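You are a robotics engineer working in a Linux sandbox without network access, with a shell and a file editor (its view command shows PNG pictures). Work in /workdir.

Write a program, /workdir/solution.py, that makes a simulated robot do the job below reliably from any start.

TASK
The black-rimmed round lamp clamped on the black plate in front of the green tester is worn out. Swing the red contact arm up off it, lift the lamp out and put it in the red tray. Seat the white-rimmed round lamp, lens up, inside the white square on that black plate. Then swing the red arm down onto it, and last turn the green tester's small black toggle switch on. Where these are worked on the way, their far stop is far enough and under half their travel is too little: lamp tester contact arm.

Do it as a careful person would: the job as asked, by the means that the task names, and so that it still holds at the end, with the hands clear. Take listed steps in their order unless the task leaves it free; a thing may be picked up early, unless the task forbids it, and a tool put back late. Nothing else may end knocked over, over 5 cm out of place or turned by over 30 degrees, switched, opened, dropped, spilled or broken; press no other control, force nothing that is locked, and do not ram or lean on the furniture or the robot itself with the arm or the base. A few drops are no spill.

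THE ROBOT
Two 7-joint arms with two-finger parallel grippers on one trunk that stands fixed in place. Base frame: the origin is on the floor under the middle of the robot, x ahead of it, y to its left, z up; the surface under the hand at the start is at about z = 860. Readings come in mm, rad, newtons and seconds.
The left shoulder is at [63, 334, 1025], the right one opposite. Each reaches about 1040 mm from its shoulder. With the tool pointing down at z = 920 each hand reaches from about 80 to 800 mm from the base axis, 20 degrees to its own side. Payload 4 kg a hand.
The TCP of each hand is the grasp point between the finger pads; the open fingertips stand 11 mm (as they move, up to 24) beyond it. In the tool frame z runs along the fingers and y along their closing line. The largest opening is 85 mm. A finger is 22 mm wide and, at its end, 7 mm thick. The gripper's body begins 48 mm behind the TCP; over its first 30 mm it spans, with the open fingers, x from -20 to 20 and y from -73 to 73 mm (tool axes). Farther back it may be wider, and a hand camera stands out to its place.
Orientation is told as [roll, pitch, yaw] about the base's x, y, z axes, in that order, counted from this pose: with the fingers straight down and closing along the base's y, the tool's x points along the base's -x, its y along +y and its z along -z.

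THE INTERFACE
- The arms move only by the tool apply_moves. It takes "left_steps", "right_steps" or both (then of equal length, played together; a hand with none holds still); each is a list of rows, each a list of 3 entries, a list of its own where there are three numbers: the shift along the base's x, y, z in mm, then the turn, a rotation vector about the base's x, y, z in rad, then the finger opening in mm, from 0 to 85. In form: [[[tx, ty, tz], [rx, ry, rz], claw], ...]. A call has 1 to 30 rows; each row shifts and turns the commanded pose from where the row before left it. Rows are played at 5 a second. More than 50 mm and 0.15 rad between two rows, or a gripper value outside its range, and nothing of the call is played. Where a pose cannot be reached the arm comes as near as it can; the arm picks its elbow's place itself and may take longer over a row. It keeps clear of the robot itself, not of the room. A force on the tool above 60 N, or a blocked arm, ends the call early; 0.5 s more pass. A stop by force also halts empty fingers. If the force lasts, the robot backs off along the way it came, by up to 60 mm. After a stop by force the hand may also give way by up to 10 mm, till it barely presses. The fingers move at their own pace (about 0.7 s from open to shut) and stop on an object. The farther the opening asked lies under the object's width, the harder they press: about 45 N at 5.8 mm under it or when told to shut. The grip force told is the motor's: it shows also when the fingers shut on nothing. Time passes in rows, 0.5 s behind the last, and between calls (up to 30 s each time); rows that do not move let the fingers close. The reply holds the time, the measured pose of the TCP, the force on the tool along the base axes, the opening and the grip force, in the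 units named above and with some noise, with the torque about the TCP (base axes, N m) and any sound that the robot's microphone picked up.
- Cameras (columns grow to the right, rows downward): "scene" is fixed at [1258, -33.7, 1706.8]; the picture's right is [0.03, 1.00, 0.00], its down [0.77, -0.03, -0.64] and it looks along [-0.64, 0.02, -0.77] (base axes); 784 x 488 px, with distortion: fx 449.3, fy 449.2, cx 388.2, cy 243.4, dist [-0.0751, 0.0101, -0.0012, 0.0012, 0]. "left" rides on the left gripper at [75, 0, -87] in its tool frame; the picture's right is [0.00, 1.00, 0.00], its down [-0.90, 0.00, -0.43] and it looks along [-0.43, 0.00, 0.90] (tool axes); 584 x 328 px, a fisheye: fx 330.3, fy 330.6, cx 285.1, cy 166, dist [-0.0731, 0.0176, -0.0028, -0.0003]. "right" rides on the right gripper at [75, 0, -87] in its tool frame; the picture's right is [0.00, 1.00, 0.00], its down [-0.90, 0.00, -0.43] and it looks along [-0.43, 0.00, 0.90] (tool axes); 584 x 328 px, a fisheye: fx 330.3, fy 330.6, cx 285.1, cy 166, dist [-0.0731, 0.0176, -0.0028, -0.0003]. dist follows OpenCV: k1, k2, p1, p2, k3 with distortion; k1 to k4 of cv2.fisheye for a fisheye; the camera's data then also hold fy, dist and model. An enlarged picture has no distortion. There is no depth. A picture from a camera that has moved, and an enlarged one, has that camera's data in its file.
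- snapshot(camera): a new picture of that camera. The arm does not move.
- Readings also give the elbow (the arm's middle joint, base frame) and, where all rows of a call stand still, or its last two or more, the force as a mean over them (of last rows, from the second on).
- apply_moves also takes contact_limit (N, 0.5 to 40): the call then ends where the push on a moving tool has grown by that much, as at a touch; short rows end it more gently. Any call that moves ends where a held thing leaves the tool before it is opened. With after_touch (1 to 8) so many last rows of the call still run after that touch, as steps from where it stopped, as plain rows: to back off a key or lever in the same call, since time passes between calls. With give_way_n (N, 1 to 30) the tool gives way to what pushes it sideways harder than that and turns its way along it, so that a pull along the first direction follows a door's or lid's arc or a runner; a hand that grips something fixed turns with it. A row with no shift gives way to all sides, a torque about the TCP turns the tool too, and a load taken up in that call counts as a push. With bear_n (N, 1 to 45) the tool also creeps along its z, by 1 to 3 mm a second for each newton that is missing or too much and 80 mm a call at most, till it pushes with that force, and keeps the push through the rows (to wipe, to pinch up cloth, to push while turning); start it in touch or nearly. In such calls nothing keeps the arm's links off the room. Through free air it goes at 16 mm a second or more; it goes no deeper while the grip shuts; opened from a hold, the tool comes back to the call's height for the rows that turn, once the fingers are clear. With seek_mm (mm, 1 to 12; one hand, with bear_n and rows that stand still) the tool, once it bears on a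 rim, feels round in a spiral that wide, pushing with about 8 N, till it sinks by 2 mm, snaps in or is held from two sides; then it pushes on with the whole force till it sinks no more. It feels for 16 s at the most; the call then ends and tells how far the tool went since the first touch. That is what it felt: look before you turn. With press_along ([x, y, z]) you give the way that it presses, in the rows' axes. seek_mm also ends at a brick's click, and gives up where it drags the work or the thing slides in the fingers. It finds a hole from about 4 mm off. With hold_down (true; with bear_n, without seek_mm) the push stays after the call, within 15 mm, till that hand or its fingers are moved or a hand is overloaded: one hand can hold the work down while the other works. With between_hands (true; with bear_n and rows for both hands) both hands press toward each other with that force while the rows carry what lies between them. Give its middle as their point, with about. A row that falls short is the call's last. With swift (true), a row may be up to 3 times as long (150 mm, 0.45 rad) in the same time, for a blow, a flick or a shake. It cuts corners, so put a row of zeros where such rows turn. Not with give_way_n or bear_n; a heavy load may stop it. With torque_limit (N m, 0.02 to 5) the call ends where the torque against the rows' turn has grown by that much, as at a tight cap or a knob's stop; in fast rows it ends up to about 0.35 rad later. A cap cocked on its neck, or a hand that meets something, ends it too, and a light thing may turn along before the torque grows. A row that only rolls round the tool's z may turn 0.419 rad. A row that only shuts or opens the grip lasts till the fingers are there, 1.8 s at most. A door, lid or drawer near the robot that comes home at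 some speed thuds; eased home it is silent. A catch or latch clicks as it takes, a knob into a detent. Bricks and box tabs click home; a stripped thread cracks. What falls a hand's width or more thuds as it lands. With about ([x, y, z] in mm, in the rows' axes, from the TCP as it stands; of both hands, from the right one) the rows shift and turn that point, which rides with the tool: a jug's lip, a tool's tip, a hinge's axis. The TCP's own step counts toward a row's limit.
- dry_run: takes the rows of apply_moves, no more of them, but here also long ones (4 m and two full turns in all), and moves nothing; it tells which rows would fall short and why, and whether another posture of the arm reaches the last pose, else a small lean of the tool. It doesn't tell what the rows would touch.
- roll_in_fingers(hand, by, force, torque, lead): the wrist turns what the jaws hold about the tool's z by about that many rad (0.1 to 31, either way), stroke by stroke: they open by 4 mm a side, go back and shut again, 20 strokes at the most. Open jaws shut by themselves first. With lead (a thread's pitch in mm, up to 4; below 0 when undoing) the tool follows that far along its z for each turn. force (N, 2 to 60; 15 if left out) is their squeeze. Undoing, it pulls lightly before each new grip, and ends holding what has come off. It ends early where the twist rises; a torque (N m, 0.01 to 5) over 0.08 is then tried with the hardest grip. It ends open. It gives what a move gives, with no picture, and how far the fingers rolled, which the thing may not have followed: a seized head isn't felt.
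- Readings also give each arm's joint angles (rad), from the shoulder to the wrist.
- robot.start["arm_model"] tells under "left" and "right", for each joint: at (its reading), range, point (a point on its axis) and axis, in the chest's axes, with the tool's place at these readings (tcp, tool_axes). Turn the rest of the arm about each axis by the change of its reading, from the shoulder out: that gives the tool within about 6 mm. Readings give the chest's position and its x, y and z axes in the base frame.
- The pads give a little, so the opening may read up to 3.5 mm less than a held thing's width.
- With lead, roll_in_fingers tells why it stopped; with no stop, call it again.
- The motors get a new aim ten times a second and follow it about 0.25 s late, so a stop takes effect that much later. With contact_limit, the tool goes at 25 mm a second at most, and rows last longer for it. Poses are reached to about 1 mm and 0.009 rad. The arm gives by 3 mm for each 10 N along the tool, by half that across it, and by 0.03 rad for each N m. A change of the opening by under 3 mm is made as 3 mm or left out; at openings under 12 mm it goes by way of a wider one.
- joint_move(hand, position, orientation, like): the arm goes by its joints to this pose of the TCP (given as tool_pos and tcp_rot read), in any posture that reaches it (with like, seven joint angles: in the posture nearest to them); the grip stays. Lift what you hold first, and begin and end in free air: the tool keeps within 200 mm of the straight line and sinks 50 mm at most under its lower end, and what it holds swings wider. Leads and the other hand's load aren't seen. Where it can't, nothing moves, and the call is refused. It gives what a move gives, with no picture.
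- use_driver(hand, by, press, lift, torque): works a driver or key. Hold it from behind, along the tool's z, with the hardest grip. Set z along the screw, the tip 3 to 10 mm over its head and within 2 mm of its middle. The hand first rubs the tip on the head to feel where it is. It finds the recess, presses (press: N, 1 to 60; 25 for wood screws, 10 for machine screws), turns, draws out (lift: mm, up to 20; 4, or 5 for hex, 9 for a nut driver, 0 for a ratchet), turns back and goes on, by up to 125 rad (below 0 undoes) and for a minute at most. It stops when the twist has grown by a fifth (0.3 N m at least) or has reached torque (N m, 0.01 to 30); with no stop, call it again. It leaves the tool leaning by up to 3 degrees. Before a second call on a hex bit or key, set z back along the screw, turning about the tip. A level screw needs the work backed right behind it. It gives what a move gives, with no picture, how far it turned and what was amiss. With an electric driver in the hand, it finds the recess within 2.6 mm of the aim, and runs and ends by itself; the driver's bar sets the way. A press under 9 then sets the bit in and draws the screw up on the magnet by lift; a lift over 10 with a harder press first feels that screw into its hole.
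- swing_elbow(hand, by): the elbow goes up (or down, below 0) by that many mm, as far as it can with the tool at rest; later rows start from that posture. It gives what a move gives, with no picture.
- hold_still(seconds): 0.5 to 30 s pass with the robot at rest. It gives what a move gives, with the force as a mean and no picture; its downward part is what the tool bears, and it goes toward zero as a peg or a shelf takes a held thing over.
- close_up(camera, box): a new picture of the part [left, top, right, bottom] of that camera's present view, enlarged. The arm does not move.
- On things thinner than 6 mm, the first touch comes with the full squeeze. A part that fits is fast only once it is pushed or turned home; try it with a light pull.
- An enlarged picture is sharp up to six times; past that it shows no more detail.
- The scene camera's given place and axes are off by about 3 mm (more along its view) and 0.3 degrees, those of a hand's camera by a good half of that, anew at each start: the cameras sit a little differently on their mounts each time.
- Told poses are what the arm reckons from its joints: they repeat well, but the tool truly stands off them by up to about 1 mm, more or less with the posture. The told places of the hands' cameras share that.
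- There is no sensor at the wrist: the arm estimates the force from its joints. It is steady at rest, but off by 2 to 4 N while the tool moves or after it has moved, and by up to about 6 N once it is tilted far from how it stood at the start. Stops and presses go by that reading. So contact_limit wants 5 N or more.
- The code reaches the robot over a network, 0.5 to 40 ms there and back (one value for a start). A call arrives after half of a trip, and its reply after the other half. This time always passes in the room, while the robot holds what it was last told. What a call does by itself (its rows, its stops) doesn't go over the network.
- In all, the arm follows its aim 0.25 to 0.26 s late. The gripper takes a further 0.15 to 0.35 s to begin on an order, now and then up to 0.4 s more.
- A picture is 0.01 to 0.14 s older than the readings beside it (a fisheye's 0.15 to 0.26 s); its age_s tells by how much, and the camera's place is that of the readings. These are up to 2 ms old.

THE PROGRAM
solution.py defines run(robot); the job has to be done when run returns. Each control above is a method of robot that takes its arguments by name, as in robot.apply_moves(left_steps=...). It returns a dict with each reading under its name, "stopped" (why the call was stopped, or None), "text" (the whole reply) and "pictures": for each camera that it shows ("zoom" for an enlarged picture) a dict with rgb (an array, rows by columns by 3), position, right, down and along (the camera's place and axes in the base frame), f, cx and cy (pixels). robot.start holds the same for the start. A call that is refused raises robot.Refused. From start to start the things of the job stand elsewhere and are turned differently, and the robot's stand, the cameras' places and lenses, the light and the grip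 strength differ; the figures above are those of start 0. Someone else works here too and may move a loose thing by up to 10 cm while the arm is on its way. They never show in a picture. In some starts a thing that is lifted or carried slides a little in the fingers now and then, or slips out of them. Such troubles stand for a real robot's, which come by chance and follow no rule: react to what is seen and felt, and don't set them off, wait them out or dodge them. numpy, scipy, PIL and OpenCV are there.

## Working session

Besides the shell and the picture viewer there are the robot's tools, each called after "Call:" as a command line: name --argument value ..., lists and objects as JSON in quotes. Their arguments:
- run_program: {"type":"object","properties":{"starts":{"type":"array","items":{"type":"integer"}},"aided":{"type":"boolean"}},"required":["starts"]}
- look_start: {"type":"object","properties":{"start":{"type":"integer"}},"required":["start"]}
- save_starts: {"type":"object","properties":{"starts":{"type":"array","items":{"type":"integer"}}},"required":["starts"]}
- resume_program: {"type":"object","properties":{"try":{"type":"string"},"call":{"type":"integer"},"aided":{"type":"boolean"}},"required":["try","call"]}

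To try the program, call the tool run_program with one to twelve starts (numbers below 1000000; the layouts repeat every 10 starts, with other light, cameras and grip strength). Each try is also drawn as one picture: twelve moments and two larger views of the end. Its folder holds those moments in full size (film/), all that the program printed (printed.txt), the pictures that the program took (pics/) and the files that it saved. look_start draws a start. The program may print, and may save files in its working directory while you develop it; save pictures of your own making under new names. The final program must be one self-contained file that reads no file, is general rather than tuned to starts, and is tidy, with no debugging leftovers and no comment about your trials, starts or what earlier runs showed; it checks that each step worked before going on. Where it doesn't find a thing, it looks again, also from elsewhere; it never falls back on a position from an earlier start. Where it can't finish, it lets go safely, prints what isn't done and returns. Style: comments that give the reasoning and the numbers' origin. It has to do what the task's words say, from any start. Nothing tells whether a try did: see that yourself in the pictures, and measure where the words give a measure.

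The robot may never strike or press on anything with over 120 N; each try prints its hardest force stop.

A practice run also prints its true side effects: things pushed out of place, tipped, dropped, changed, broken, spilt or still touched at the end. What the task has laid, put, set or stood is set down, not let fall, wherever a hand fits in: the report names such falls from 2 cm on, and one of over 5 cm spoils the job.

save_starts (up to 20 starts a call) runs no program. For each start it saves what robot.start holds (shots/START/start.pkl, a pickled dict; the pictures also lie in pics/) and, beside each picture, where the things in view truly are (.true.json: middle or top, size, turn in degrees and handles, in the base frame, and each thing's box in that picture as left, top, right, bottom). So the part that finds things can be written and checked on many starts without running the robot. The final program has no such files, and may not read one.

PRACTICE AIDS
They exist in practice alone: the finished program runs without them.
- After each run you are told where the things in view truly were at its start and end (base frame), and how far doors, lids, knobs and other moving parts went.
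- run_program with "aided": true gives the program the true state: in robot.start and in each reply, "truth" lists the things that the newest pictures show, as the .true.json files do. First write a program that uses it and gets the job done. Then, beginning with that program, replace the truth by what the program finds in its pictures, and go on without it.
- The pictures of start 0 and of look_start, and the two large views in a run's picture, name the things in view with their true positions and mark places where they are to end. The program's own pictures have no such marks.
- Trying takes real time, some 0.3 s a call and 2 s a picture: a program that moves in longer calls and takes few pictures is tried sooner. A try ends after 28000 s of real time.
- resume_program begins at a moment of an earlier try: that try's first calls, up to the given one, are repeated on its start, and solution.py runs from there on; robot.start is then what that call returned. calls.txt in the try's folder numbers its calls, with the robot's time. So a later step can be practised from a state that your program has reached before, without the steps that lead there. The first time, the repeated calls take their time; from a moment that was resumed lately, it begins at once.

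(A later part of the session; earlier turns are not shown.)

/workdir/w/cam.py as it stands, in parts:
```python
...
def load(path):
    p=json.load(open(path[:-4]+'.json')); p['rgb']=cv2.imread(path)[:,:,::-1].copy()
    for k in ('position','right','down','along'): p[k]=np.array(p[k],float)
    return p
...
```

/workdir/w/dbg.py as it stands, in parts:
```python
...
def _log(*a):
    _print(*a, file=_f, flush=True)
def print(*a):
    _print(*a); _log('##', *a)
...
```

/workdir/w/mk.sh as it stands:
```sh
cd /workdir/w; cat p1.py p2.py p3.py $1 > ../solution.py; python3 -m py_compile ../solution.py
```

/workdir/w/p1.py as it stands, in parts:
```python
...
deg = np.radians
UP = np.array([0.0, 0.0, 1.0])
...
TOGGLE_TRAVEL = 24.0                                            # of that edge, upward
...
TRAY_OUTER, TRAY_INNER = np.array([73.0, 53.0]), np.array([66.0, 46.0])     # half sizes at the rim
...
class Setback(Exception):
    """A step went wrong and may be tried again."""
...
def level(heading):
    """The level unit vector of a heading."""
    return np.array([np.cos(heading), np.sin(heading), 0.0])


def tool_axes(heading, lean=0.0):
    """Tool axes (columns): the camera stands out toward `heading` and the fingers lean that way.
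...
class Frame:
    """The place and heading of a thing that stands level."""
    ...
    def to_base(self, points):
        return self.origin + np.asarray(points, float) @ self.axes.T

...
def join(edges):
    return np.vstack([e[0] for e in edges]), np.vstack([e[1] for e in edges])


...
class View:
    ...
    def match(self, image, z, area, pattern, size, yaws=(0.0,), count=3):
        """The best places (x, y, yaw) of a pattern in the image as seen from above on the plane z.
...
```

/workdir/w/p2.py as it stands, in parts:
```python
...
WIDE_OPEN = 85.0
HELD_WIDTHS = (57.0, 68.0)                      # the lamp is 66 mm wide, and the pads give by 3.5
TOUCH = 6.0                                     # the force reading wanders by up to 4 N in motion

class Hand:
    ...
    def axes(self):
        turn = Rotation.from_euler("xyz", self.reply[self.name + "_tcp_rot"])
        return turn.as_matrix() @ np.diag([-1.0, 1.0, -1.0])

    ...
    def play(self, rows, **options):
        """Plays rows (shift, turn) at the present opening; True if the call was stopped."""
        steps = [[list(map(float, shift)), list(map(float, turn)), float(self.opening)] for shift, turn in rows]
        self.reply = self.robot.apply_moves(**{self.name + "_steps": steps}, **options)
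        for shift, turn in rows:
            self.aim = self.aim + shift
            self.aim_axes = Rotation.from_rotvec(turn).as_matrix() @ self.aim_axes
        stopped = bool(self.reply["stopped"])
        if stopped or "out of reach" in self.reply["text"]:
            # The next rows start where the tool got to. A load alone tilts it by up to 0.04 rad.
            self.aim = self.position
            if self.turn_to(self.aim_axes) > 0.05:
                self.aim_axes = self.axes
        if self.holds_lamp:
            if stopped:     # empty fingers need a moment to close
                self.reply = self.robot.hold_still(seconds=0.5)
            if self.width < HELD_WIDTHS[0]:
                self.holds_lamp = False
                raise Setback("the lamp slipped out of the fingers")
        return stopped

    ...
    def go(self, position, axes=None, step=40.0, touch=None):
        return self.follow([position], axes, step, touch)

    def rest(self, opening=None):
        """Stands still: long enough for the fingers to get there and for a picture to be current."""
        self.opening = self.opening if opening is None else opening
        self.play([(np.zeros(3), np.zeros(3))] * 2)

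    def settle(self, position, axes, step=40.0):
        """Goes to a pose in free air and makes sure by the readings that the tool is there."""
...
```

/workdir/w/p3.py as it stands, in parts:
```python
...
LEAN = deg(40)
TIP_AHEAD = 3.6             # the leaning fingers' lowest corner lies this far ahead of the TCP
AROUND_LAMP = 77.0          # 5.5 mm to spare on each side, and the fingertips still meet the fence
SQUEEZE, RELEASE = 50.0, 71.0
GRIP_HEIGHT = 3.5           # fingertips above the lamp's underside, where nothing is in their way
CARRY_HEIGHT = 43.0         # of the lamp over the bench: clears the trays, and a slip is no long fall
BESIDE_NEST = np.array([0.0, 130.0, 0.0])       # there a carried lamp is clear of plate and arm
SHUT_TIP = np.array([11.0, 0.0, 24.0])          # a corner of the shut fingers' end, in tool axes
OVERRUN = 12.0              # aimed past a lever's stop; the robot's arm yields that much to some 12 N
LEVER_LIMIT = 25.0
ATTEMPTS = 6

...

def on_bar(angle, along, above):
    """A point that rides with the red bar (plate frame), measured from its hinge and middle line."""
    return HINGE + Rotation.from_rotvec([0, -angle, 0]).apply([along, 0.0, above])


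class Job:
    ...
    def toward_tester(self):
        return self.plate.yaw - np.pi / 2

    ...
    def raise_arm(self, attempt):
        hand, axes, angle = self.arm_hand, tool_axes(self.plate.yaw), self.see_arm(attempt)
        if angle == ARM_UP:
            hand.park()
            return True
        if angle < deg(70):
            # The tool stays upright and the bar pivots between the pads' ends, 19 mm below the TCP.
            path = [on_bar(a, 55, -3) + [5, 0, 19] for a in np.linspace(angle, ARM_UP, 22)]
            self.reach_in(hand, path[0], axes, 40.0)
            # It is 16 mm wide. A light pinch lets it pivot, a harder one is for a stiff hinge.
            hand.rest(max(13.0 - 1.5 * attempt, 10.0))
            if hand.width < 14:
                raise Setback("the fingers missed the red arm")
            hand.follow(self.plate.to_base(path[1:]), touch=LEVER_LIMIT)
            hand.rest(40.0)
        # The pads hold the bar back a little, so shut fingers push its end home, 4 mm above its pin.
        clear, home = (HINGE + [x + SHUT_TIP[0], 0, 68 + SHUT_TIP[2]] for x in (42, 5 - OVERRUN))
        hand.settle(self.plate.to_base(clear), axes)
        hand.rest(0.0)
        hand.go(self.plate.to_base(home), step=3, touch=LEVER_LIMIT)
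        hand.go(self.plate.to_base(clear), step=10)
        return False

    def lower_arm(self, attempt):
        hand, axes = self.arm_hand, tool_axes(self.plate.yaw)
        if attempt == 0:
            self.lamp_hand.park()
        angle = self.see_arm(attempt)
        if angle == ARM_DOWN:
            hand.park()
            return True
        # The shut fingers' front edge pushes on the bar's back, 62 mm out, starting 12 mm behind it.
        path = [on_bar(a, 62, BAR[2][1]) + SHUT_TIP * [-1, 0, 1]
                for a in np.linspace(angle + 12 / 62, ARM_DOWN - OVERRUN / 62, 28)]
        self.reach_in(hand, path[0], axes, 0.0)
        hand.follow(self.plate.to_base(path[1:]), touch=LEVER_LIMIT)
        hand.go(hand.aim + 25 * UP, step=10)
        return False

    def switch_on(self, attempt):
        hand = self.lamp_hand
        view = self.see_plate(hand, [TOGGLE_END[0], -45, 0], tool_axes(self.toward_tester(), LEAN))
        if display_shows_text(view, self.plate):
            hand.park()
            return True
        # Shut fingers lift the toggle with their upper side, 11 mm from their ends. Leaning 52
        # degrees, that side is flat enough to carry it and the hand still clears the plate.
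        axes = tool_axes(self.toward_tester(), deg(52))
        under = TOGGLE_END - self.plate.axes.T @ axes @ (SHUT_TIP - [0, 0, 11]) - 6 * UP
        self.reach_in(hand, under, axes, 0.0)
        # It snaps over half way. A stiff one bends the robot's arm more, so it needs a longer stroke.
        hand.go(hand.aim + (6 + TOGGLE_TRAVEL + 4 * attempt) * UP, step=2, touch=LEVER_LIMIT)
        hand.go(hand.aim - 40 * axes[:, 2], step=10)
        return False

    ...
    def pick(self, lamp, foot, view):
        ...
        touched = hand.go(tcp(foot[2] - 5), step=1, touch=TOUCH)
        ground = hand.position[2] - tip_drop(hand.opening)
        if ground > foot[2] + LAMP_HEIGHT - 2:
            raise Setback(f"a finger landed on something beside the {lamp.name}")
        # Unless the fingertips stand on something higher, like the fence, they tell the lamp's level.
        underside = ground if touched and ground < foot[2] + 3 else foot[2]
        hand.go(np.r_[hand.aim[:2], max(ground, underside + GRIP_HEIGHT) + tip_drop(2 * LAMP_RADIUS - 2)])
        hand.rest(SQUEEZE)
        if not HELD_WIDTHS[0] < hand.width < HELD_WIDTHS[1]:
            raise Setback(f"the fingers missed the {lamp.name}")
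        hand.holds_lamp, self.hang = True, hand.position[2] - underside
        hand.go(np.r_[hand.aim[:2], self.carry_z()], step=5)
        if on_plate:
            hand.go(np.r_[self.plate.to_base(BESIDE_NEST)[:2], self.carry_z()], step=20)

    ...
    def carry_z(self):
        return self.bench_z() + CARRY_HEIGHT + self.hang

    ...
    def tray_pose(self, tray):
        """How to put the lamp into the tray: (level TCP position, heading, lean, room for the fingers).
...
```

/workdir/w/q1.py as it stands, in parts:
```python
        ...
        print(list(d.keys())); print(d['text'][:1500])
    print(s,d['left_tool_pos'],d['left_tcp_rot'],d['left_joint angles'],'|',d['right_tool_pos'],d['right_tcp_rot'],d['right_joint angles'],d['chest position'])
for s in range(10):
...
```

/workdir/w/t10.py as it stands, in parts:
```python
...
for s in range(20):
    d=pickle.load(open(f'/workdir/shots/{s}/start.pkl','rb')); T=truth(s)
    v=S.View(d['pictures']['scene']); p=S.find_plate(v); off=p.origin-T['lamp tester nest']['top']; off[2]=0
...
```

Call:
run_program --starts '[10,11,14,15,17,18,19,20]'

```text
start 10: the program ran to its end; ended at 190 s after 119 calls; force stops 0; side effects: none; picture: runs/013_start10/film.png
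truly, at the start (base frame, mm): lamp tester contact arm middle [536.0, -175.0, 911.0], turned to 88.0 degrees (shut 0.0, open 88.0); puck lamp middle [590.0, -175.0, 883.0], turned -180.0 degrees; reject tray middle [931.0, 94.0, 875.0], turned -20.0 degrees; puck lamp middle [616.0, 64.0, 865.0], turned 3.0 degrees; lamp tester nest top [590.0, -175.0, 878.0], turned -180.0 degrees; lamp tester switch middle [640.0, -250.0, 923.0], turned to -25.0 degrees (shut -25.0, open 25.0); lamp tester dial middle [494.0, -254.0, 920.0], turned to 0.0 degrees (shut 0.0, open 180.0); pass tray middle [420.0, 53.0, 875.0], turned -180.0 degrees
truly, at the end (base frame, mm): lamp tester contact arm middle [536.0, -175.0, 911.0], turned to 88.0 degrees (shut 0.0, open 88.0); puck lamp middle [936.0, 92.0, 869.0], turned -106.0 degrees; reject tray middle [931.0, 94.0, 875.0], turned -19.0 degrees; puck lamp middle [591.0, -177.0, 883.0], turned -61.0 degrees; lamp tester nest top [590.0, -175.0, 878.0], turned -180.0 degrees; lamp tester switch middle [640.0, -250.0, 937.0], turned to 25.0 degrees (shut -25.0, open 25.0); lamp tester dial middle [494.0, -254.0, 920.0], turned to 0.0 degrees (shut 0.0, open 180.0); pass tray middle [420.0, 53.0, 875.0], turned -180.0 degrees; fuse test key middle [830.0, -225.0, 927.0], slid to -0.0 (shut 0.0, open 5.0)
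truly, parts that move: lamp tester contact arm turns from 0 (shut) to 88 (open) degrees: 88 at the start, -0 to 88 on the way, 88 at the end; lamp tester switch turns from -25 (shut) to 25 (open) degrees: -25 at the start, -25 to 25 on the way, 25 at the end; lamp tester dial turns from 0 (shut) to 180 (open) degrees: 0 at the start, 0 to 0 on the way, 0 at the end; fuse test key slides from 0 (shut) to 5 (open) mm: -0 at the start, -0 to -0 on the way, -0 at the end; hot air dial turns from 0 (shut) to 140 (open) degrees: 0 at the start, 0 to 0 on the way, 0 at the end
The job is done.

start 11: the program ran to its end; ended at 188 s after 125 calls; force stops 0; side effects: none; picture: runs/013_start11/film.png
truly, at the start (base frame, mm): lamp tester contact arm middle [536.0, -125.0, 911.0], turned to 88.0 degrees (shut 0.0, open 88.0); puck lamp middle [590.0, -125.0, 883.0], turned 180.0 degrees; reject tray middle [924.0, 39.0, 875.0], turned 169.0 degrees; puck lamp middle [672.0, 28.0, 865.0], turned 137.0 degrees; lamp tester nest top [590.0, -125.0, 878.0], turned 180.0 degrees; lamp tester switch middle [640.0, -200.0, 923.0], turned to -25.0 degrees (shut -25.0, open 25.0); lamp tester dial middle [494.0, -204.0, 920.0], turned to 0.0 degrees (shut 0.0, open 180.0); pass tray middle [420.0, 4.0, 875.0], turned 180.0 degrees
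truly, at the end (base frame, mm): lamp tester contact arm middle [536.0, -125.0, 911.0], turned to 88.0 degrees (shut 0.0, open 88.0); puck lamp middle [919.0, 39.0, 869.0], turned -109.0 degrees; reject tray middle [924.0, 39.0, 875.0], turned 169.0 degrees; puck lamp middle [589.0, -124.0, 883.0], turned 73.0 degrees; lamp tester nest top [590.0, -125.0, 878.0], turned 180.0 degrees; lamp tester switch middle [640.0, -200.0, 937.0], turned to 25.0 degrees (shut -25.0, open 25.0); lamp tester dial middle [494.0, -204.0, 920.0], turned to 0.0 degrees (shut 0.0, open 180.0); pass tray middle [420.0, 4.0, 875.0], turned 180.0 degrees; fuse test key middle [830.0, -175.0, 927.0], slid to -0.0 (shut 0.0, open 5.0)
truly, parts that move: lamp tester contact arm turns from 0 (shut) to 88 (open) degrees: 88 at the start, -0 to 88 on the way, 88 at the end; lamp tester switch turns from -25 (shut) to 25 (open) degrees: -25 at the start, -25 to 25 on the way, 25 at the end; lamp tester dial turns from 0 (shut) to 180 (open) degrees: 0 at the start, 0 to 0 on the way, 0 at the end; fuse test key slides from 0 (shut) to 5 (open) mm: -0 at the start, -0 to -0 on the way, -0 at the end; hot air dial turns from 0 (shut) to 140 (open) degrees: 0 at the start, 0 to 0 on the way, 0 at the end
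The job is done.

start 14: the program ran to its end; ended at 186 s after 124 calls; force stops 0; side effects: none; picture: runs/013_start14/film.png
truly, at the start (base frame, mm): lamp tester contact arm middle [486.0, -175.0, 911.0], turned to 88.0 degrees (shut 0.0, open 88.0); puck lamp middle [540.0, -175.0, 883.0], turned 180.0 degrees; reject tray middle [795.0, 109.0, 875.0], turned -22.0 degrees; puck lamp middle [594.0, -58.0, 865.0], turned -133.0 degrees; lamp tester nest top [540.0, -175.0, 878.0], turned 180.0 degrees; lamp tester switch middle [590.0, -250.0, 923.0], turned to -25.0 degrees (shut -25.0, open 25.0); lamp tester dial middle [444.0, -254.0, 920.0], turned to 0.0 degrees (shut 0.0, open 180.0); pass tray middle [370.0, 72.0, 875.0], turned 180.0 degrees; fuse test key middle [780.0, -225.0, 927.0], slid to -0.0 (shut 0.0, open 5.0)
truly, at the end (base frame, mm): lamp tester contact arm middle [486.0, -175.0, 911.0], turned to 88.0 degrees (shut 0.0, open 88.0); puck lamp middle [795.0, 111.0, 869.0], turned -47.0 degrees; reject tray middle [795.0, 109.0, 875.0], turned -22.0 degrees; puck lamp middle [539.0, -174.0, 883.0], turned 173.0 degrees; lamp tester nest top [540.0, -175.0, 878.0], turned 180.0 degrees; lamp tester switch middle [590.0, -250.0, 937.0], turned to 25.0 degrees (shut -25.0, open 25.0); lamp tester dial middle [444.0, -254.0, 920.0], turned to 0.0 degrees (shut 0.0, open 180.0); pass tray middle [370.0, 72.0, 875.0], turned 180.0 degrees; fuse test key middle [780.0, -225.0, 927.0], slid to -0.0 (shut 0.0, open 5.0)
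truly, parts that move: lamp tester contact arm turns from 0 (shut) to 88 (open) degrees: 88 at the start, -0 to 88 on the way, 88 at the end; lamp tester switch turns from -25 (shut) to 25 (open) degrees: -25 at the start, -25 to 25 on the way, 25 at the end; lamp tester dial turns from 0 (shut) to 180 (open) degrees: 0 at the start, 0 to 0 on the way, 0 at the end; fuse test key slides from 0 (shut) to 5 (open) mm: -0 at the start, -0 to -0 on the way, -0 at the end; hinge drawer slides from 0 (shut) to 357 (open) mm: 0 at the start, 0 to 0 on the way, 0 at the end
The job is done.

start 15: the program ran to its end; ended at 195 s after 123 calls; force stops 0; side effects: none; picture: runs/013_start15/film.png
truly, at the start (base frame, mm): lamp tester contact arm middle [486.0, -125.0, 911.0], turned to 88.0 degrees (shut 0.0, open 88.0); puck lamp middle [540.0, -125.0, 883.0], turned 180.0 degrees; reject tray middle [810.0, 194.0, 875.0], turned -177.0 degrees; puck lamp middle [592.0, 103.0, 865.0], turned -63.0 degrees; lamp tester nest top [540.0, -125.0, 878.0], turned 180.0 degrees; lamp tester switch middle [590.0, -200.0, 923.0], turned to -25.0 degrees (shut -25.0, open 25.0); pass tray middle [370.0, 154.0, 875.0], turned 180.0 degrees; lamp tester dial middle [444.0, -204.0, 920.0], turned to 0.0 degrees (shut 0.0, open 180.0)
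truly, at the end (base frame, mm): lamp tester contact arm middle [486.0, -125.0, 911.0], turned to 88.0 degrees (shut 0.0, open 88.0); puck lamp middle [812.0, 193.0, 869.0], turned -151.0 degrees; reject tray middle [810.0, 194.0, 875.0], turned -177.0 degrees; puck lamp middle [540.0, -126.0, 883.0], turned -133.0 degrees; lamp tester nest top [540.0, -125.0, 878.0], turned 180.0 degrees; lamp tester switch middle [590.0, -200.0, 937.0], turned to 25.0 degrees (shut -25.0, open 25.0); lamp tester dial middle [444.0, -204.0, 920.0], turned to 0.0 degrees (shut 0.0, open 180.0); pass tray middle [370.0, 154.0, 875.0], turned 180.0 degrees; fuse test key middle [780.0, -175.0, 927.0], slid to -0.0 (shut 0.0, open 5.0)
truly, parts that move: lamp tester contact arm turns from 0 (shut) to 88 (open) degrees: 88 at the start, -0 to 88 on the way, 88 at the end; lamp tester switch turns from -25 (shut) to 25 (open) degrees: -25 at the start, -25 to 25 on the way, 25 at the end; lamp tester dial turns from 0 (shut) to 180 (open) degrees: 0 at the start, 0 to 0 on the way, 0 at the end; fuse test key slides from 0 (shut) to 5 (open) mm: -0 at the start, -0 to -0 on the way, -0 at the end; hinge drawer slides from 0 (shut) to 357 (open) mm: 0 at the start, 0 to 0 on the way, 0 at the end
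The job is done.

start 17: the program ran to its end; ended at 191 s after 120 calls; force stops 0; side effects: none; picture: runs/013_start17/film.png
truly, at the start (base frame, mm): lamp tester contact arm middle [486.0, -125.0, 911.0], turned to 88.0 degrees (shut 0.0, open 88.0); puck lamp middle [540.0, -125.0, 883.0], turned 180.0 degrees; reject tray middle [755.0, 39.0, 875.0], turned 14.0 degrees; puck lamp middle [609.0, 145.0, 865.0], turned -97.0 degrees; lamp tester nest top [540.0, -125.0, 878.0], turned 180.0 degrees; lamp tester switch middle [590.0, -200.0, 923.0], turned to -25.0 degrees (shut -25.0, open 25.0); lamp tester dial middle [444.0, -204.0, 920.0], turned to 0.0 degrees (shut 0.0, open 180.0); pass tray middle [370.0, 8.0, 875.0], turned 180.0 degrees; fuse middle [770.0, -60.0, 862.0], turned 172.0 degrees
truly, at the end (base frame, mm): lamp tester contact arm middle [486.0, -125.0, 911.0], turned to 88.0 degrees (shut 0.0, open 88.0); puck lamp middle [756.0, 38.0, 869.0], turned -139.0 degrees; reject tray middle [755.0, 39.0, 875.0], turned 14.0 degrees; puck lamp middle [541.0, -124.0, 883.0], turned -168.0 degrees; lamp tester nest top [540.0, -125.0, 878.0], turned 180.0 degrees; lamp tester switch middle [590.0, -200.0, 937.0], turned to 25.0 degrees (shut -25.0, open 25.0); lamp tester dial middle [444.0, -204.0, 920.0], turned to 0.0 degrees (shut 0.0, open 180.0); fuse test key middle [780.0, -175.0, 927.0], slid to -0.0 (shut 0.0, open 5.0); pass tray middle [370.0, 8.0, 875.0], turned 180.0 degrees
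truly, parts that move: lamp tester contact arm turns from 0 (shut) to 88 (open) degrees: 88 at the start, -0 to 88 on the way, 88 at the end; lamp tester switch turns from -25 (shut) to 25 (open) degrees: -25 at the start, -25 to 25 on the way, 25 at the end; lamp tester dial turns from 0 (shut) to 180 (open) degrees: 0 at the start, 0 to 0 on the way, 0 at the end; fuse test key slides from 0 (shut) to 5 (open) mm: -0 at the start, -0 to -0 on the way, -0 at the end; hot air dial turns from 0 (shut) to 140 (open) degrees: 0 at the start, 0 to 0 on the way, 0 at the end
The job is done.

start 18: the program ran to its end; ended at 194 s after 124 calls; force stops 0; side effects: none; picture: runs/013_start18/film.png
truly, at the start (base frame, mm): lamp tester contact arm middle [486.0, -75.0, 911.0], turned to 88.0 degrees (shut 0.0, open 88.0); puck lamp middle [540.0, -75.0, 883.0], turned 180.0 degrees; reject tray middle [829.0, 130.0, 875.0], turned 112.0 degrees; puck lamp middle [595.0, 60.0, 865.0], turned 146.0 degrees; lamp tester nest top [540.0, -75.0, 878.0], turned 180.0 degrees; lamp tester switch middle [590.0, -150.0, 923.0], turned to -25.0 degrees (shut -25.0, open 25.0); lamp tester dial middle [444.0, -154.0, 920.0], turned to 0.0 degrees (shut 0.0, open 180.0); pass tray middle [370.0, 64.0, 875.0], turned 180.0 degrees; fuse test key middle [780.0, -125.0, 927.0], slid to -0.0 (shut 0.0, open 5.0); fuse middle [770.0, -4.0, 862.0], turned 172.0 degrees
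truly, at the end (base frame, mm): lamp tester contact arm middle [486.0, -75.0, 911.0], turned to 88.0 degrees (shut 0.0, open 88.0); puck lamp middle [829.0, 130.0, 869.0], turned -95.0 degrees; reject tray middle [829.0, 130.0, 875.0], turned 112.0 degrees; puck lamp middle [540.0, -76.0, 883.0], turned 82.0 degrees; lamp tester nest top [540.0, -75.0, 878.0], turned 180.0 degrees; lamp tester switch middle [590.0, -150.0, 937.0], turned to 25.0 degrees (shut -25.0, open 25.0); lamp tester dial middle [444.0, -154.0, 920.0], turned to 0.0 degrees (shut 0.0, open 180.0); pass tray middle [370.0, 64.0, 875.0], turned 180.0 degrees; fuse test key middle [780.0, -125.0, 927.0], slid to -0.0 (shut 0.0, open 5.0)
truly, parts that move: lamp tester contact arm turns from 0 (shut) to 88 (open) degrees: 88 at the start, -0 to 88 on the way, 88 at the end; lamp tester switch turns from -25 (shut) to 25 (open) degrees: -25 at the start, -25 to 25 on the way, 25 at the end; lamp tester dial turns from 0 (shut) to 180 (open) degrees: 0 at the start, 0 to 0 on the way, 0 at the end; fuse test key slides from 0 (shut) to 5 (open) mm: -0 at the start, -0 to -0 on the way, -0 at the end; hot air dial turns from 0 (shut) to 140 (open) degrees: 0 at the start, 0 to 0 on the way, 0 at the end
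The job is done.

start 19: the program ran to its end; ended at 188 s after 121 calls; force stops 0; side effects: none; picture: runs/013_start19/film.png
truly, at the start (base frame, mm): lamp tester contact arm middle [536.0, -125.0, 911.0], turned to 88.0 degrees (shut 0.0, open 88.0); puck lamp middle [590.0, -125.0, 883.0], turned 180.0 degrees; reject tray middle [908.0, 52.0, 875.0], turned 75.0 degrees; puck lamp middle [612.0, 72.0, 865.0], turned -8.0 degrees; lamp tester nest top [590.0, -125.0, 878.0], turned 180.0 degrees; lamp tester switch middle [640.0, -200.0, 923.0], turned to -25.0 degrees (shut -25.0, open 25.0); lamp tester dial middle [494.0, -204.0, 920.0], turned to 0.0 degrees (shut 0.0, open 180.0); pass tray middle [420.0, 8.0, 875.0], turned 180.0 degrees
truly, at the end (base frame, mm): lamp tester contact arm middle [536.0, -125.0, 911.0], turned to 88.0 degrees (shut 0.0, open 88.0); puck lamp middle [908.0, 52.0, 869.0], turned -109.0 degrees; reject tray middle [908.0, 52.0, 875.0], turned 75.0 degrees; puck lamp middle [590.0, -125.0, 883.0], turned -74.0 degrees; lamp tester nest top [590.0, -125.0, 878.0], turned 180.0 degrees; lamp tester switch middle [640.0, -200.0, 937.0], turned to 25.0 degrees (shut -25.0, open 25.0); lamp tester dial middle [494.0, -204.0, 920.0], turned to 0.0 degrees (shut 0.0, open 180.0); pass tray middle [420.0, 8.0, 875.0], turned 180.0 degrees; fuse test key middle [830.0, -175.0, 927.0], slid to -0.0 (shut 0.0, open 5.0)
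truly, parts that move: lamp tester contact arm turns from 0 (shut) to 88 (open) degrees: 88 at the start, -0 to 88 on the way, 88 at the end; lamp tester switch turns from -25 (shut) to 25 (open) degrees: -25 at the start, -25 to 25 on the way, 25 at the end; lamp tester dial turns from 0 (shut) to 180 (open) degrees: 0 at the start, 0 to 0 on the way, 0 at the end; fuse test key slides from 0 (shut) to 5 (open) mm: -0 at the start, -0 to -0 on the way, -0 at the end; hot air dial turns from 0 (shut) to 140 (open) degrees: 0 at the start, 0 to 0 on the way, 0 at the end
The job is done.

start 20: the program ran to its end; ended at 185 s after 123 calls; force stops 0; side effects: none; picture: runs/013_start20/film.png
truly, at the start (base frame, mm): lamp tester contact arm middle [536.0, -175.0, 911.0], turned to 88.0 degrees (shut 0.0, open 88.0); puck lamp middle [590.0, -175.0, 883.0], turned 180.0 degrees; reject tray middle [931.0, 94.0, 875.0], turned -20.0 degrees; puck lamp middle [616.0, 64.0, 865.0], turned 3.0 degrees; lamp tester nest top [590.0, -175.0, 878.0], turned 180.0 degrees; lamp tester switch middle [640.0, -250.0, 923.0], turned to -25.0 degrees (shut -25.0, open 25.0); pass tray middle [420.0, 53.0, 875.0], turned 180.0 degrees; lamp tester dial middle [494.0, -254.0, 920.0], turned to 0.0 degrees (shut 0.0, open 180.0); fuse middle [820.0, -15.0, 862.0], turned 172.0 degrees; fuse middle [880.0, -27.0, 862.0], turned -166.0 degrees; fuse test key middle [830.0, -225.0, 927.0], slid to -0.0 (shut 0.0, open 5.0)
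truly, at the end (base frame, mm): lamp tester contact arm middle [536.0, -175.0, 911.0], turned to 88.0 degrees (shut 0.0, open 88.0); puck lamp middle [932.0, 91.0, 869.0], turned -104.0 degrees; reject tray middle [931.0, 94.0, 875.0], turned -20.0 degrees; puck lamp middle [590.0, -175.0, 883.0], turned -61.0 degrees; lamp tester nest top [590.0, -175.0, 878.0], turned 180.0 degrees; lamp tester switch middle [640.0, -250.0, 937.0], turned to 25.0 degrees (shut -25.0, open 25.0); lamp tester dial middle [494.0, -254.0, 920.0], turned to 0.0 degrees (shut 0.0, open 180.0); pass tray middle [420.0, 53.0, 875.0], turned 180.0 degrees; fuse test key middle [830.0, -225.0, 927.0], slid to -0.0 (shut 0.0, open 5.0)
truly, parts that move: lamp tester contact arm turns from 0 (shut) to 88 (open) degrees: 88 at the start, -0 to 88 on the way, 88 at the end; lamp tester switch turns from -25 (shut) to 25 (open) degrees: -25 at the start, -25 to 25 on the way, 25 at the end; lamp tester dial turns from 0 (shut) to 180 (open) degrees: 0 at the start, 0 to 0 on the way, 0 at the end; fuse test key slides from 0 (shut) to 5 (open) mm: -0 at the start, -0 to -0 on the way, -0 at the end; hot air dial turns from 0 (shut) to 140 (open) degrees: 0 at the start, 0 to 0 on the way, 0 at the end
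The job is done.
```

```bash
cd /workdir; cat > w/sum.py <<'E'
import sys,re,glob,numpy as np
for d in sorted(glob.glob(f'/workdir/runs/{sys.argv[1]}_start*'),key=lambda d:int(d.split('start')[1])):
    L=open(d+'/log.txt').read().split('\n'); o={}; prev=None
    for i,l in enumerate(L):
        m=re.match(r'(\d+) (\S+) ([lr]) \[(.*?)\] \[(.*?)\] F \[(.*?)\] w (\S+) (\S+)(.*)',l)
        if m:
            who=m[2]; p=np.array(m[4].split(),float); F=np.array(m[6].split(),float); f=round(float(np.linalg.norm(F))); st='!' if 'STOP' in m[9] else ''
            if 'reach' in m[9]: o.setdefault('REACH',[]).append(m[1])
            if who.endswith('raise_arm'): o.setdefault('swing',[]).append(f'{f}{st}')
            if who.endswith('raise_arm>go') and f>6: o.setdefault('home',[]).append(f'{f}{st}')
            if who.endswith('lower_arm'): o.setdefault('down',[]).append(f'{f}{st}')
            if who.endswith('pick>rest'): o.setdefault('grip',[]).append(f'{m[7]}/{round(float(m[8]))}')
            if who.endswith('put_in_tray>go'): o.setdefault('tray',[]).append(f'{p[2]}{st} F{f} w{m[7]}')
            if who.endswith('>seat>go') and p[2]<912: o.setdefault('seat',[]).append(f'{p[2]}{st} F{f} w{m[7]}')
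            if who.endswith('switch_on>go'): o.setdefault('sw',[]).append(f'{f}{st}'+('c' if 'click' in m[9] else ''))
        elif 'arm_angle' in l and 'None' not in l: o.setdefault('ang',[]).append(l.split()[-1])
        elif l.startswith('##') and 'done.' not in l: o.setdefault('##',[]).append(l[17:60])
        elif 'fit_lamp None' in l: o.setdefault('none',[]).append('n')
    print(d.split('start')[1],' '.join(f"{k}:{','.join(v)}" for k,v in o.items()))
E
python3 w/sum.py 013; python3 w/sum.py 012
```

```text
10 ang:2,2,90,90,3 swing:15 grip:62.6/38,64.1/38 tray:904.5 F3 w58.7 seat:905.3! F3 w64.1 down:23 sw:3c,2
11 ang:2,2,90,91,3 swing:13 grip:62.8/42,62.5/43 tray:904.1 F1 w62.8 seat:905.2! F1 w62.5 down:22 sw:4c,1
14 ang:2,2,91,90,2 swing:14 grip:62.4/24,62.8/24 tray:890.6! F3 w62.4 seat:905.2! F1 w62.8 down:3! sw:3c,3
15 ang:2,3,89,89,2 swing:13 home:24 grip:62.9/33,62.4/34 tray:891.7 F5 w62.9 seat:908.3! F2 w60.3 down:2! sw:1c,3
17 ang:2,2,90,90,3 swing:11 home:21 grip:62.3/42,62.3/42 tray:890.9! F3 w62.3 seat:904.6! F1 w62.3 down:2! sw:5c,2
18 ang:2,2,91,90,2 swing:13 home:23 grip:63.3/35,62.7/36 tray:891.6! F5 w63.3 seat:905.0! F3 w62.7 down:24 sw:2c,3
19 ang:2,3,90,91,2 swing:10 grip:62.9/40,62.3/41 tray:891.0 F3 w62.9 seat:908.2! F1 w60.3 down:2! sw:1c,2
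20 ang:2,3,90,90,4 swing:19 grip:62.9/38,64.0/38 tray:902.1 F2 w62.9 seat:905.0! F2 w64.0 down:23 sw:2c,2
6 ang:2,3,89,91,2 swing:14 home:23 grip:62.8/27,62.4/27 tray:891.6! F2 w62.8 none:n seat:905.5! F1 w62.4 down:2! sw:4c,2
9 ang:2,2,91,90,2 swing:15 home:23 grip:62.7/43,62.1/43,62.4/42 tray:891.5 F6 w62.7 none:n,n REACH:55,57 ##:the left hand does not reach [ 186.  274. 1,the lamp slipped out of the fingers. seat:905.4! F3 w61.1 down:3! sw:5c,3
10 ang:2,3,90,90,3 swing:15 grip:62.6/39,64.1/39 tray:930.7! F3 w50.4 ##:the lamp slipped out of the fingers. none:n,n,n,n,n,n seat:905.6! F3 w64.1 down:24 sw:3c,2
11 ang:2,2,91,91,2 swing:14 grip:62.8/43,63.5/43,62.0/43 tray:929.6 F1 w60.5,903.9 F1 w63.5 ##:the red tray was not where it had been seen,the white-rimmed lamp has been moved. none:n,n,n,n,n,n seat:904.9! F2 w62.0 down:3! sw:4c,2
12 ang:2,1,90,90,1 swing:8 grip:62.6/26,61.9/27 tray:891.2 F6 w62.6 none:n ##:the white-rimmed lamp has been moved. seat:904.9! F2 w61.9 down:22 sw:1c,2
13 ang:2,3,90,91,2 swing:14 grip:62.9/41,62.9/41,62.1/41 ##:the lamp slipped out of the fingers. tray:891.5! F4 w62.9 none:n seat:905.4! F4 w62.1 down:3! sw:4c,4
```

View /workdir/runs/013_start20/film.png

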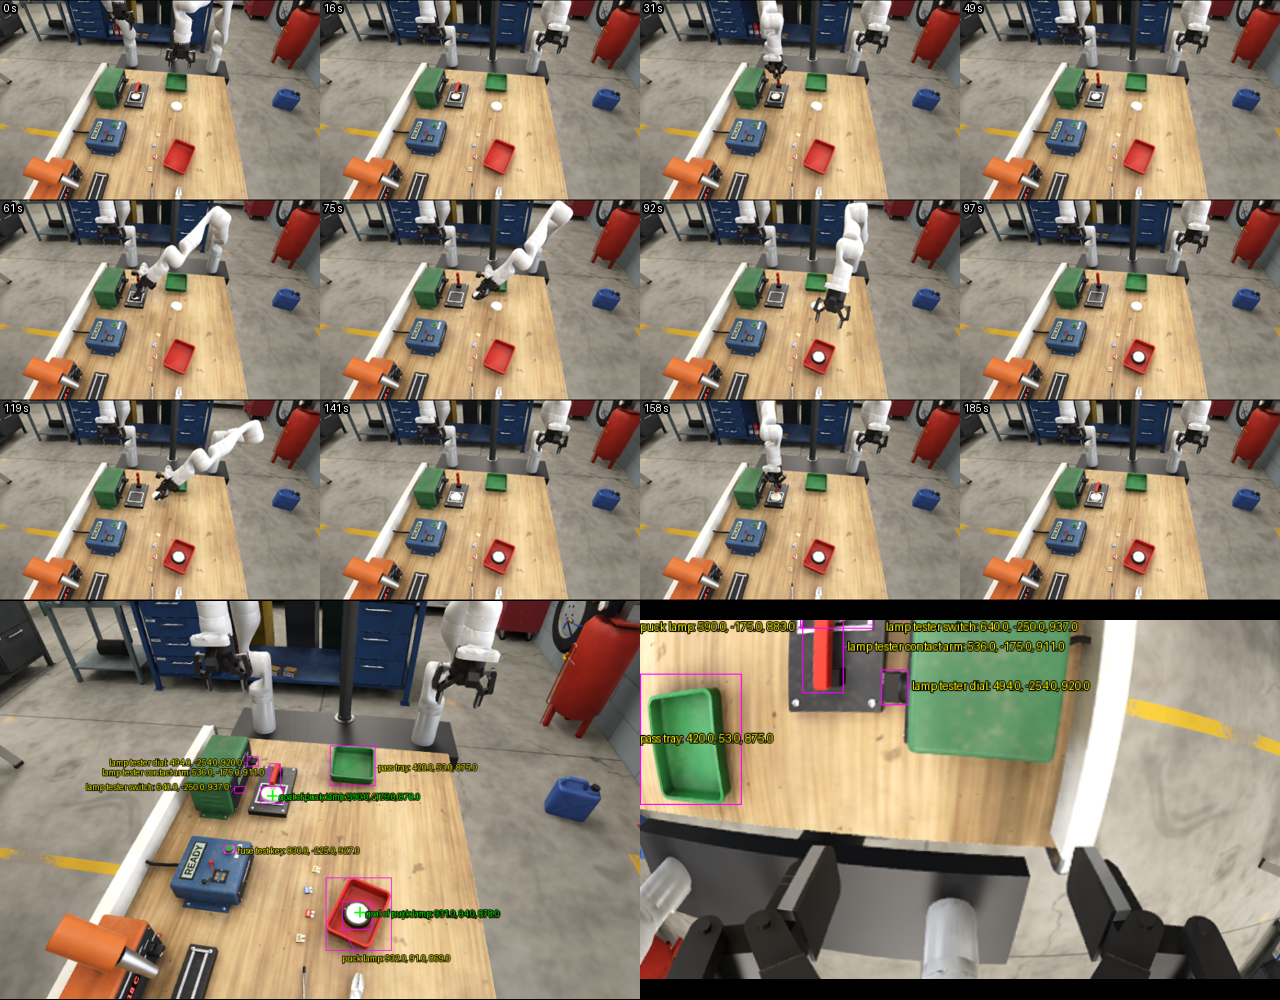

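```bash
cd /workdir; python3 - <<'E'
p=open('w/p2.py').read()
p=p.replace("HELD_WIDTHS = (57.0, 68.0)                      # the lamp is 66 mm wide, and the pads give by 3.5\n","SQUEEZE = 50.0                                  # well under the lamp's 66 mm, for the full grip\n")
p=p.replace("if self.width < HELD_WIDTHS[0]:","if self.width < SQUEEZE + 2.5:")
open('w/p2.py','w').write(p)
p=open('w/p3.py').read()
p=p.replace("SQUEEZE, RELEASE = 50.0, 71.0\n","GOOD_GRIP = (57.0, 68.0)    # openings on the lamp's rim; the pads give by 3.5 mm\nRELEASE = 71.0\n")
p=p.replace("HELD_WIDTHS","GOOD_GRIP")
p=p.replace('''OVERRUN = 12.0              # aimed past a lever's stop; the robot's arm yields that much to some 12 N
LEVER_LIMIT = 25.0
''','')
p=p.replace('''def on_bar(''','''def effort(attempt):
    """How far to aim past a lever's stop, and the force that ends the push.

    The robot's arm yields 0.6 mm a newton. Levers take 2 to 40 N, so a stiff one gets more next time.
    """
    return min(12.0 + 6 * attempt, 24.0), min(22.0 + 9 * attempt, 40.0)


def on_bar(''')
p=p.replace('''        if angle < deg(70):
''','''        overrun, limit = effort(attempt)
        if angle < deg(70):
''')
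p=p.replace('''        # The shut fingers' front edge pushes''','''        overrun, limit = effort(attempt)
        # The shut fingers' front edge pushes''')
p=p.replace("OVERRUN","overrun").replace('''        # It snaps over half way. A stiff one bends the robot's arm more, so it needs a longer stroke.
        hand.go(hand.aim + (6 + TOGGLE_TRAVEL + 4 * attempt) * UP''','''        # It snaps over half way, so the rest of its travel is the overrun.
        overrun, limit = effort(attempt)
        hand.go(hand.aim + (6 + TOGGLE_TRAVEL / 2 + overrun) * UP''').replace("LEVER_LIMIT","limit")
open('w/p3.py','w').write(p)
import pickle
print({s:round(pickle.load(open(f'shots/{s}/start.pkl','rb'))['left_tool_pos'][0]) for s in range(20)})
E
cat > w/drop.py <<'E'
# ---- development only: provoked slips
_KEY = {372: 0}
def _start_no(robot):
    x = robot.start['left_tool_pos'][0]; y = robot.start['left_tool_pos'][1]
    return min(_POS, key=lambda s: np.hypot(_POS[s][0]-x, _POS[s][1]-y))
_pick = Job.pick
def _dpick(self, lamp, *a):
    _pick(self, lamp, *a)
    case = _CASES.get(_start_no(self.robot))
    if case is None or getattr(self, 'dropped', False) or case[0] != ('worn' if lamp.worn else 'new'): return
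    self.dropped = True; hand = self.lamp_hand
    if case[1] == 'tray':
        t = [t for t in self.robot.snapshot(camera='scene')['truth'] if t['name'] == 'reject tray'][0]
        tray = Frame(*t['centre'][:2], 860, deg(t['yaw']))
        _, heading, lean, _ = self.tray_pose(tray)
        way = tray.axes.T @ (self.nest.to_base(BESIDE_NEST) - tray.origin)
        k = int(np.argmax(abs(way[:2]) / TRAY_OUTER)); p = way * [1, 1, 0] / abs(way[k]) * (TRAY_OUTER[k] + case[2])
        place = tray.to_base(p)
    else:
        heading = self.toward_tester(); place = self.nest.to_base([0, case[2], 0])
        hand.settle(np.r_[self.nest.to_base(BESIDE_NEST)[:2], self.carry_z()], tool_axes(heading, LEAN), 20)
    hand.settle(np.r_[(place - TIP_AHEAD * level(heading))[:2], self.carry_z()], tool_axes(heading, LEAN), 20)
    _log('DROP at', place)
    hand.rest(75.); hand.rest(); hand.rest(50.)
    raise Setback('no slip')
Job.pick = _dpick
E
cat > w/mkdrop.sh <<'E'
cd /workdir; python3 - "$1" <<'P' > w/tmp.py
import pickle,sys
print(open('w/dbg.py').read()); print('_POS =',{s:[float(v) for v in pickle.load(open(f'shots/{s}/start.pkl','rb'))['left_tool_pos'][:2]] for s in range(20)}); print('_CASES =',sys.argv[1]); print(open('w/drop.py').read())
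P
sh w/mk.sh tmp.py
E
python3 -c "
import pickle;print(open('/workdir/shots/3/pics/000_scene.true.json').read()[:500])"
sh w/mkdrop.sh "{2:('worn','tray',10),3:('worn','tray',-14),4:('worn','plate',63),5:('new','plate',63),6:('new','plate',44),7:('worn','tray',-2)}"; sed -n '/def raise_arm/,/# Lamps/p' w/p3.py | grep -n 'overrun\|limit'
```

```text
{0: 372, 1: 371, 2: 429, 3: 441, 4: 450, 5: 364, 6: 453, 7: 363, 8: 438, 9: 445, 10: 450, 11: 370, 12: 445, 13: 439, 14: 368, 15: 351, 16: 369, 17: 449, 18: 438, 19: 435}
{"time_s": 0.0, "things": [{"name": "lamp tester contact arm", "centre": [486.0, -75.0, 911.0], "handles": [[515.0, -75.0, 912.0]], "moves": "turns", "axis": [0.0, 1.0, 0.0], "pivot": [450.0, -75.0, 910.0], "now": 88.0, "shut_open": [0.0, 88.0], "box": [335, 201, 362, 227]}, {"name": "puck lamp", "centre": [540.0, -75.0, 883.0], "size": [66.0, 66.0, 11.0], "yaw": 180.0, "tilt": 0, "foot_top_z": [878.0, 889.0], "box": [322, 226, 350, 249]}, {"name": "reject tray", "centre": [743.0, 196.0, 875.0],
6:        overrun, limit = effort(attempt)
15:            hand.follow(self.plate.to_base(path[1:]), touch=limit)
18:        clear, home = (HINGE + [x + SHUT_TIP[0], 0, 68 + SHUT_TIP[2]] for x in (42, 5 - overrun))
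21:        hand.go(self.plate.to_base(home), step=3, touch=limit)
33:        overrun, limit = effort(attempt)
36:                for a in np.linspace(angle + 12 / 62, ARM_DOWN - overrun / 62, 28)]
38:        hand.follow(self.plate.to_base(path[1:]), touch=limit)
53:        # It snaps over half way, so the rest of its travel is the overrun.
54:        overrun, limit = effort(attempt)
55:        hand.go(hand.aim + (6 + TOGGLE_TRAVEL / 2 + overrun) * UP, step=2, touch=limit)
```

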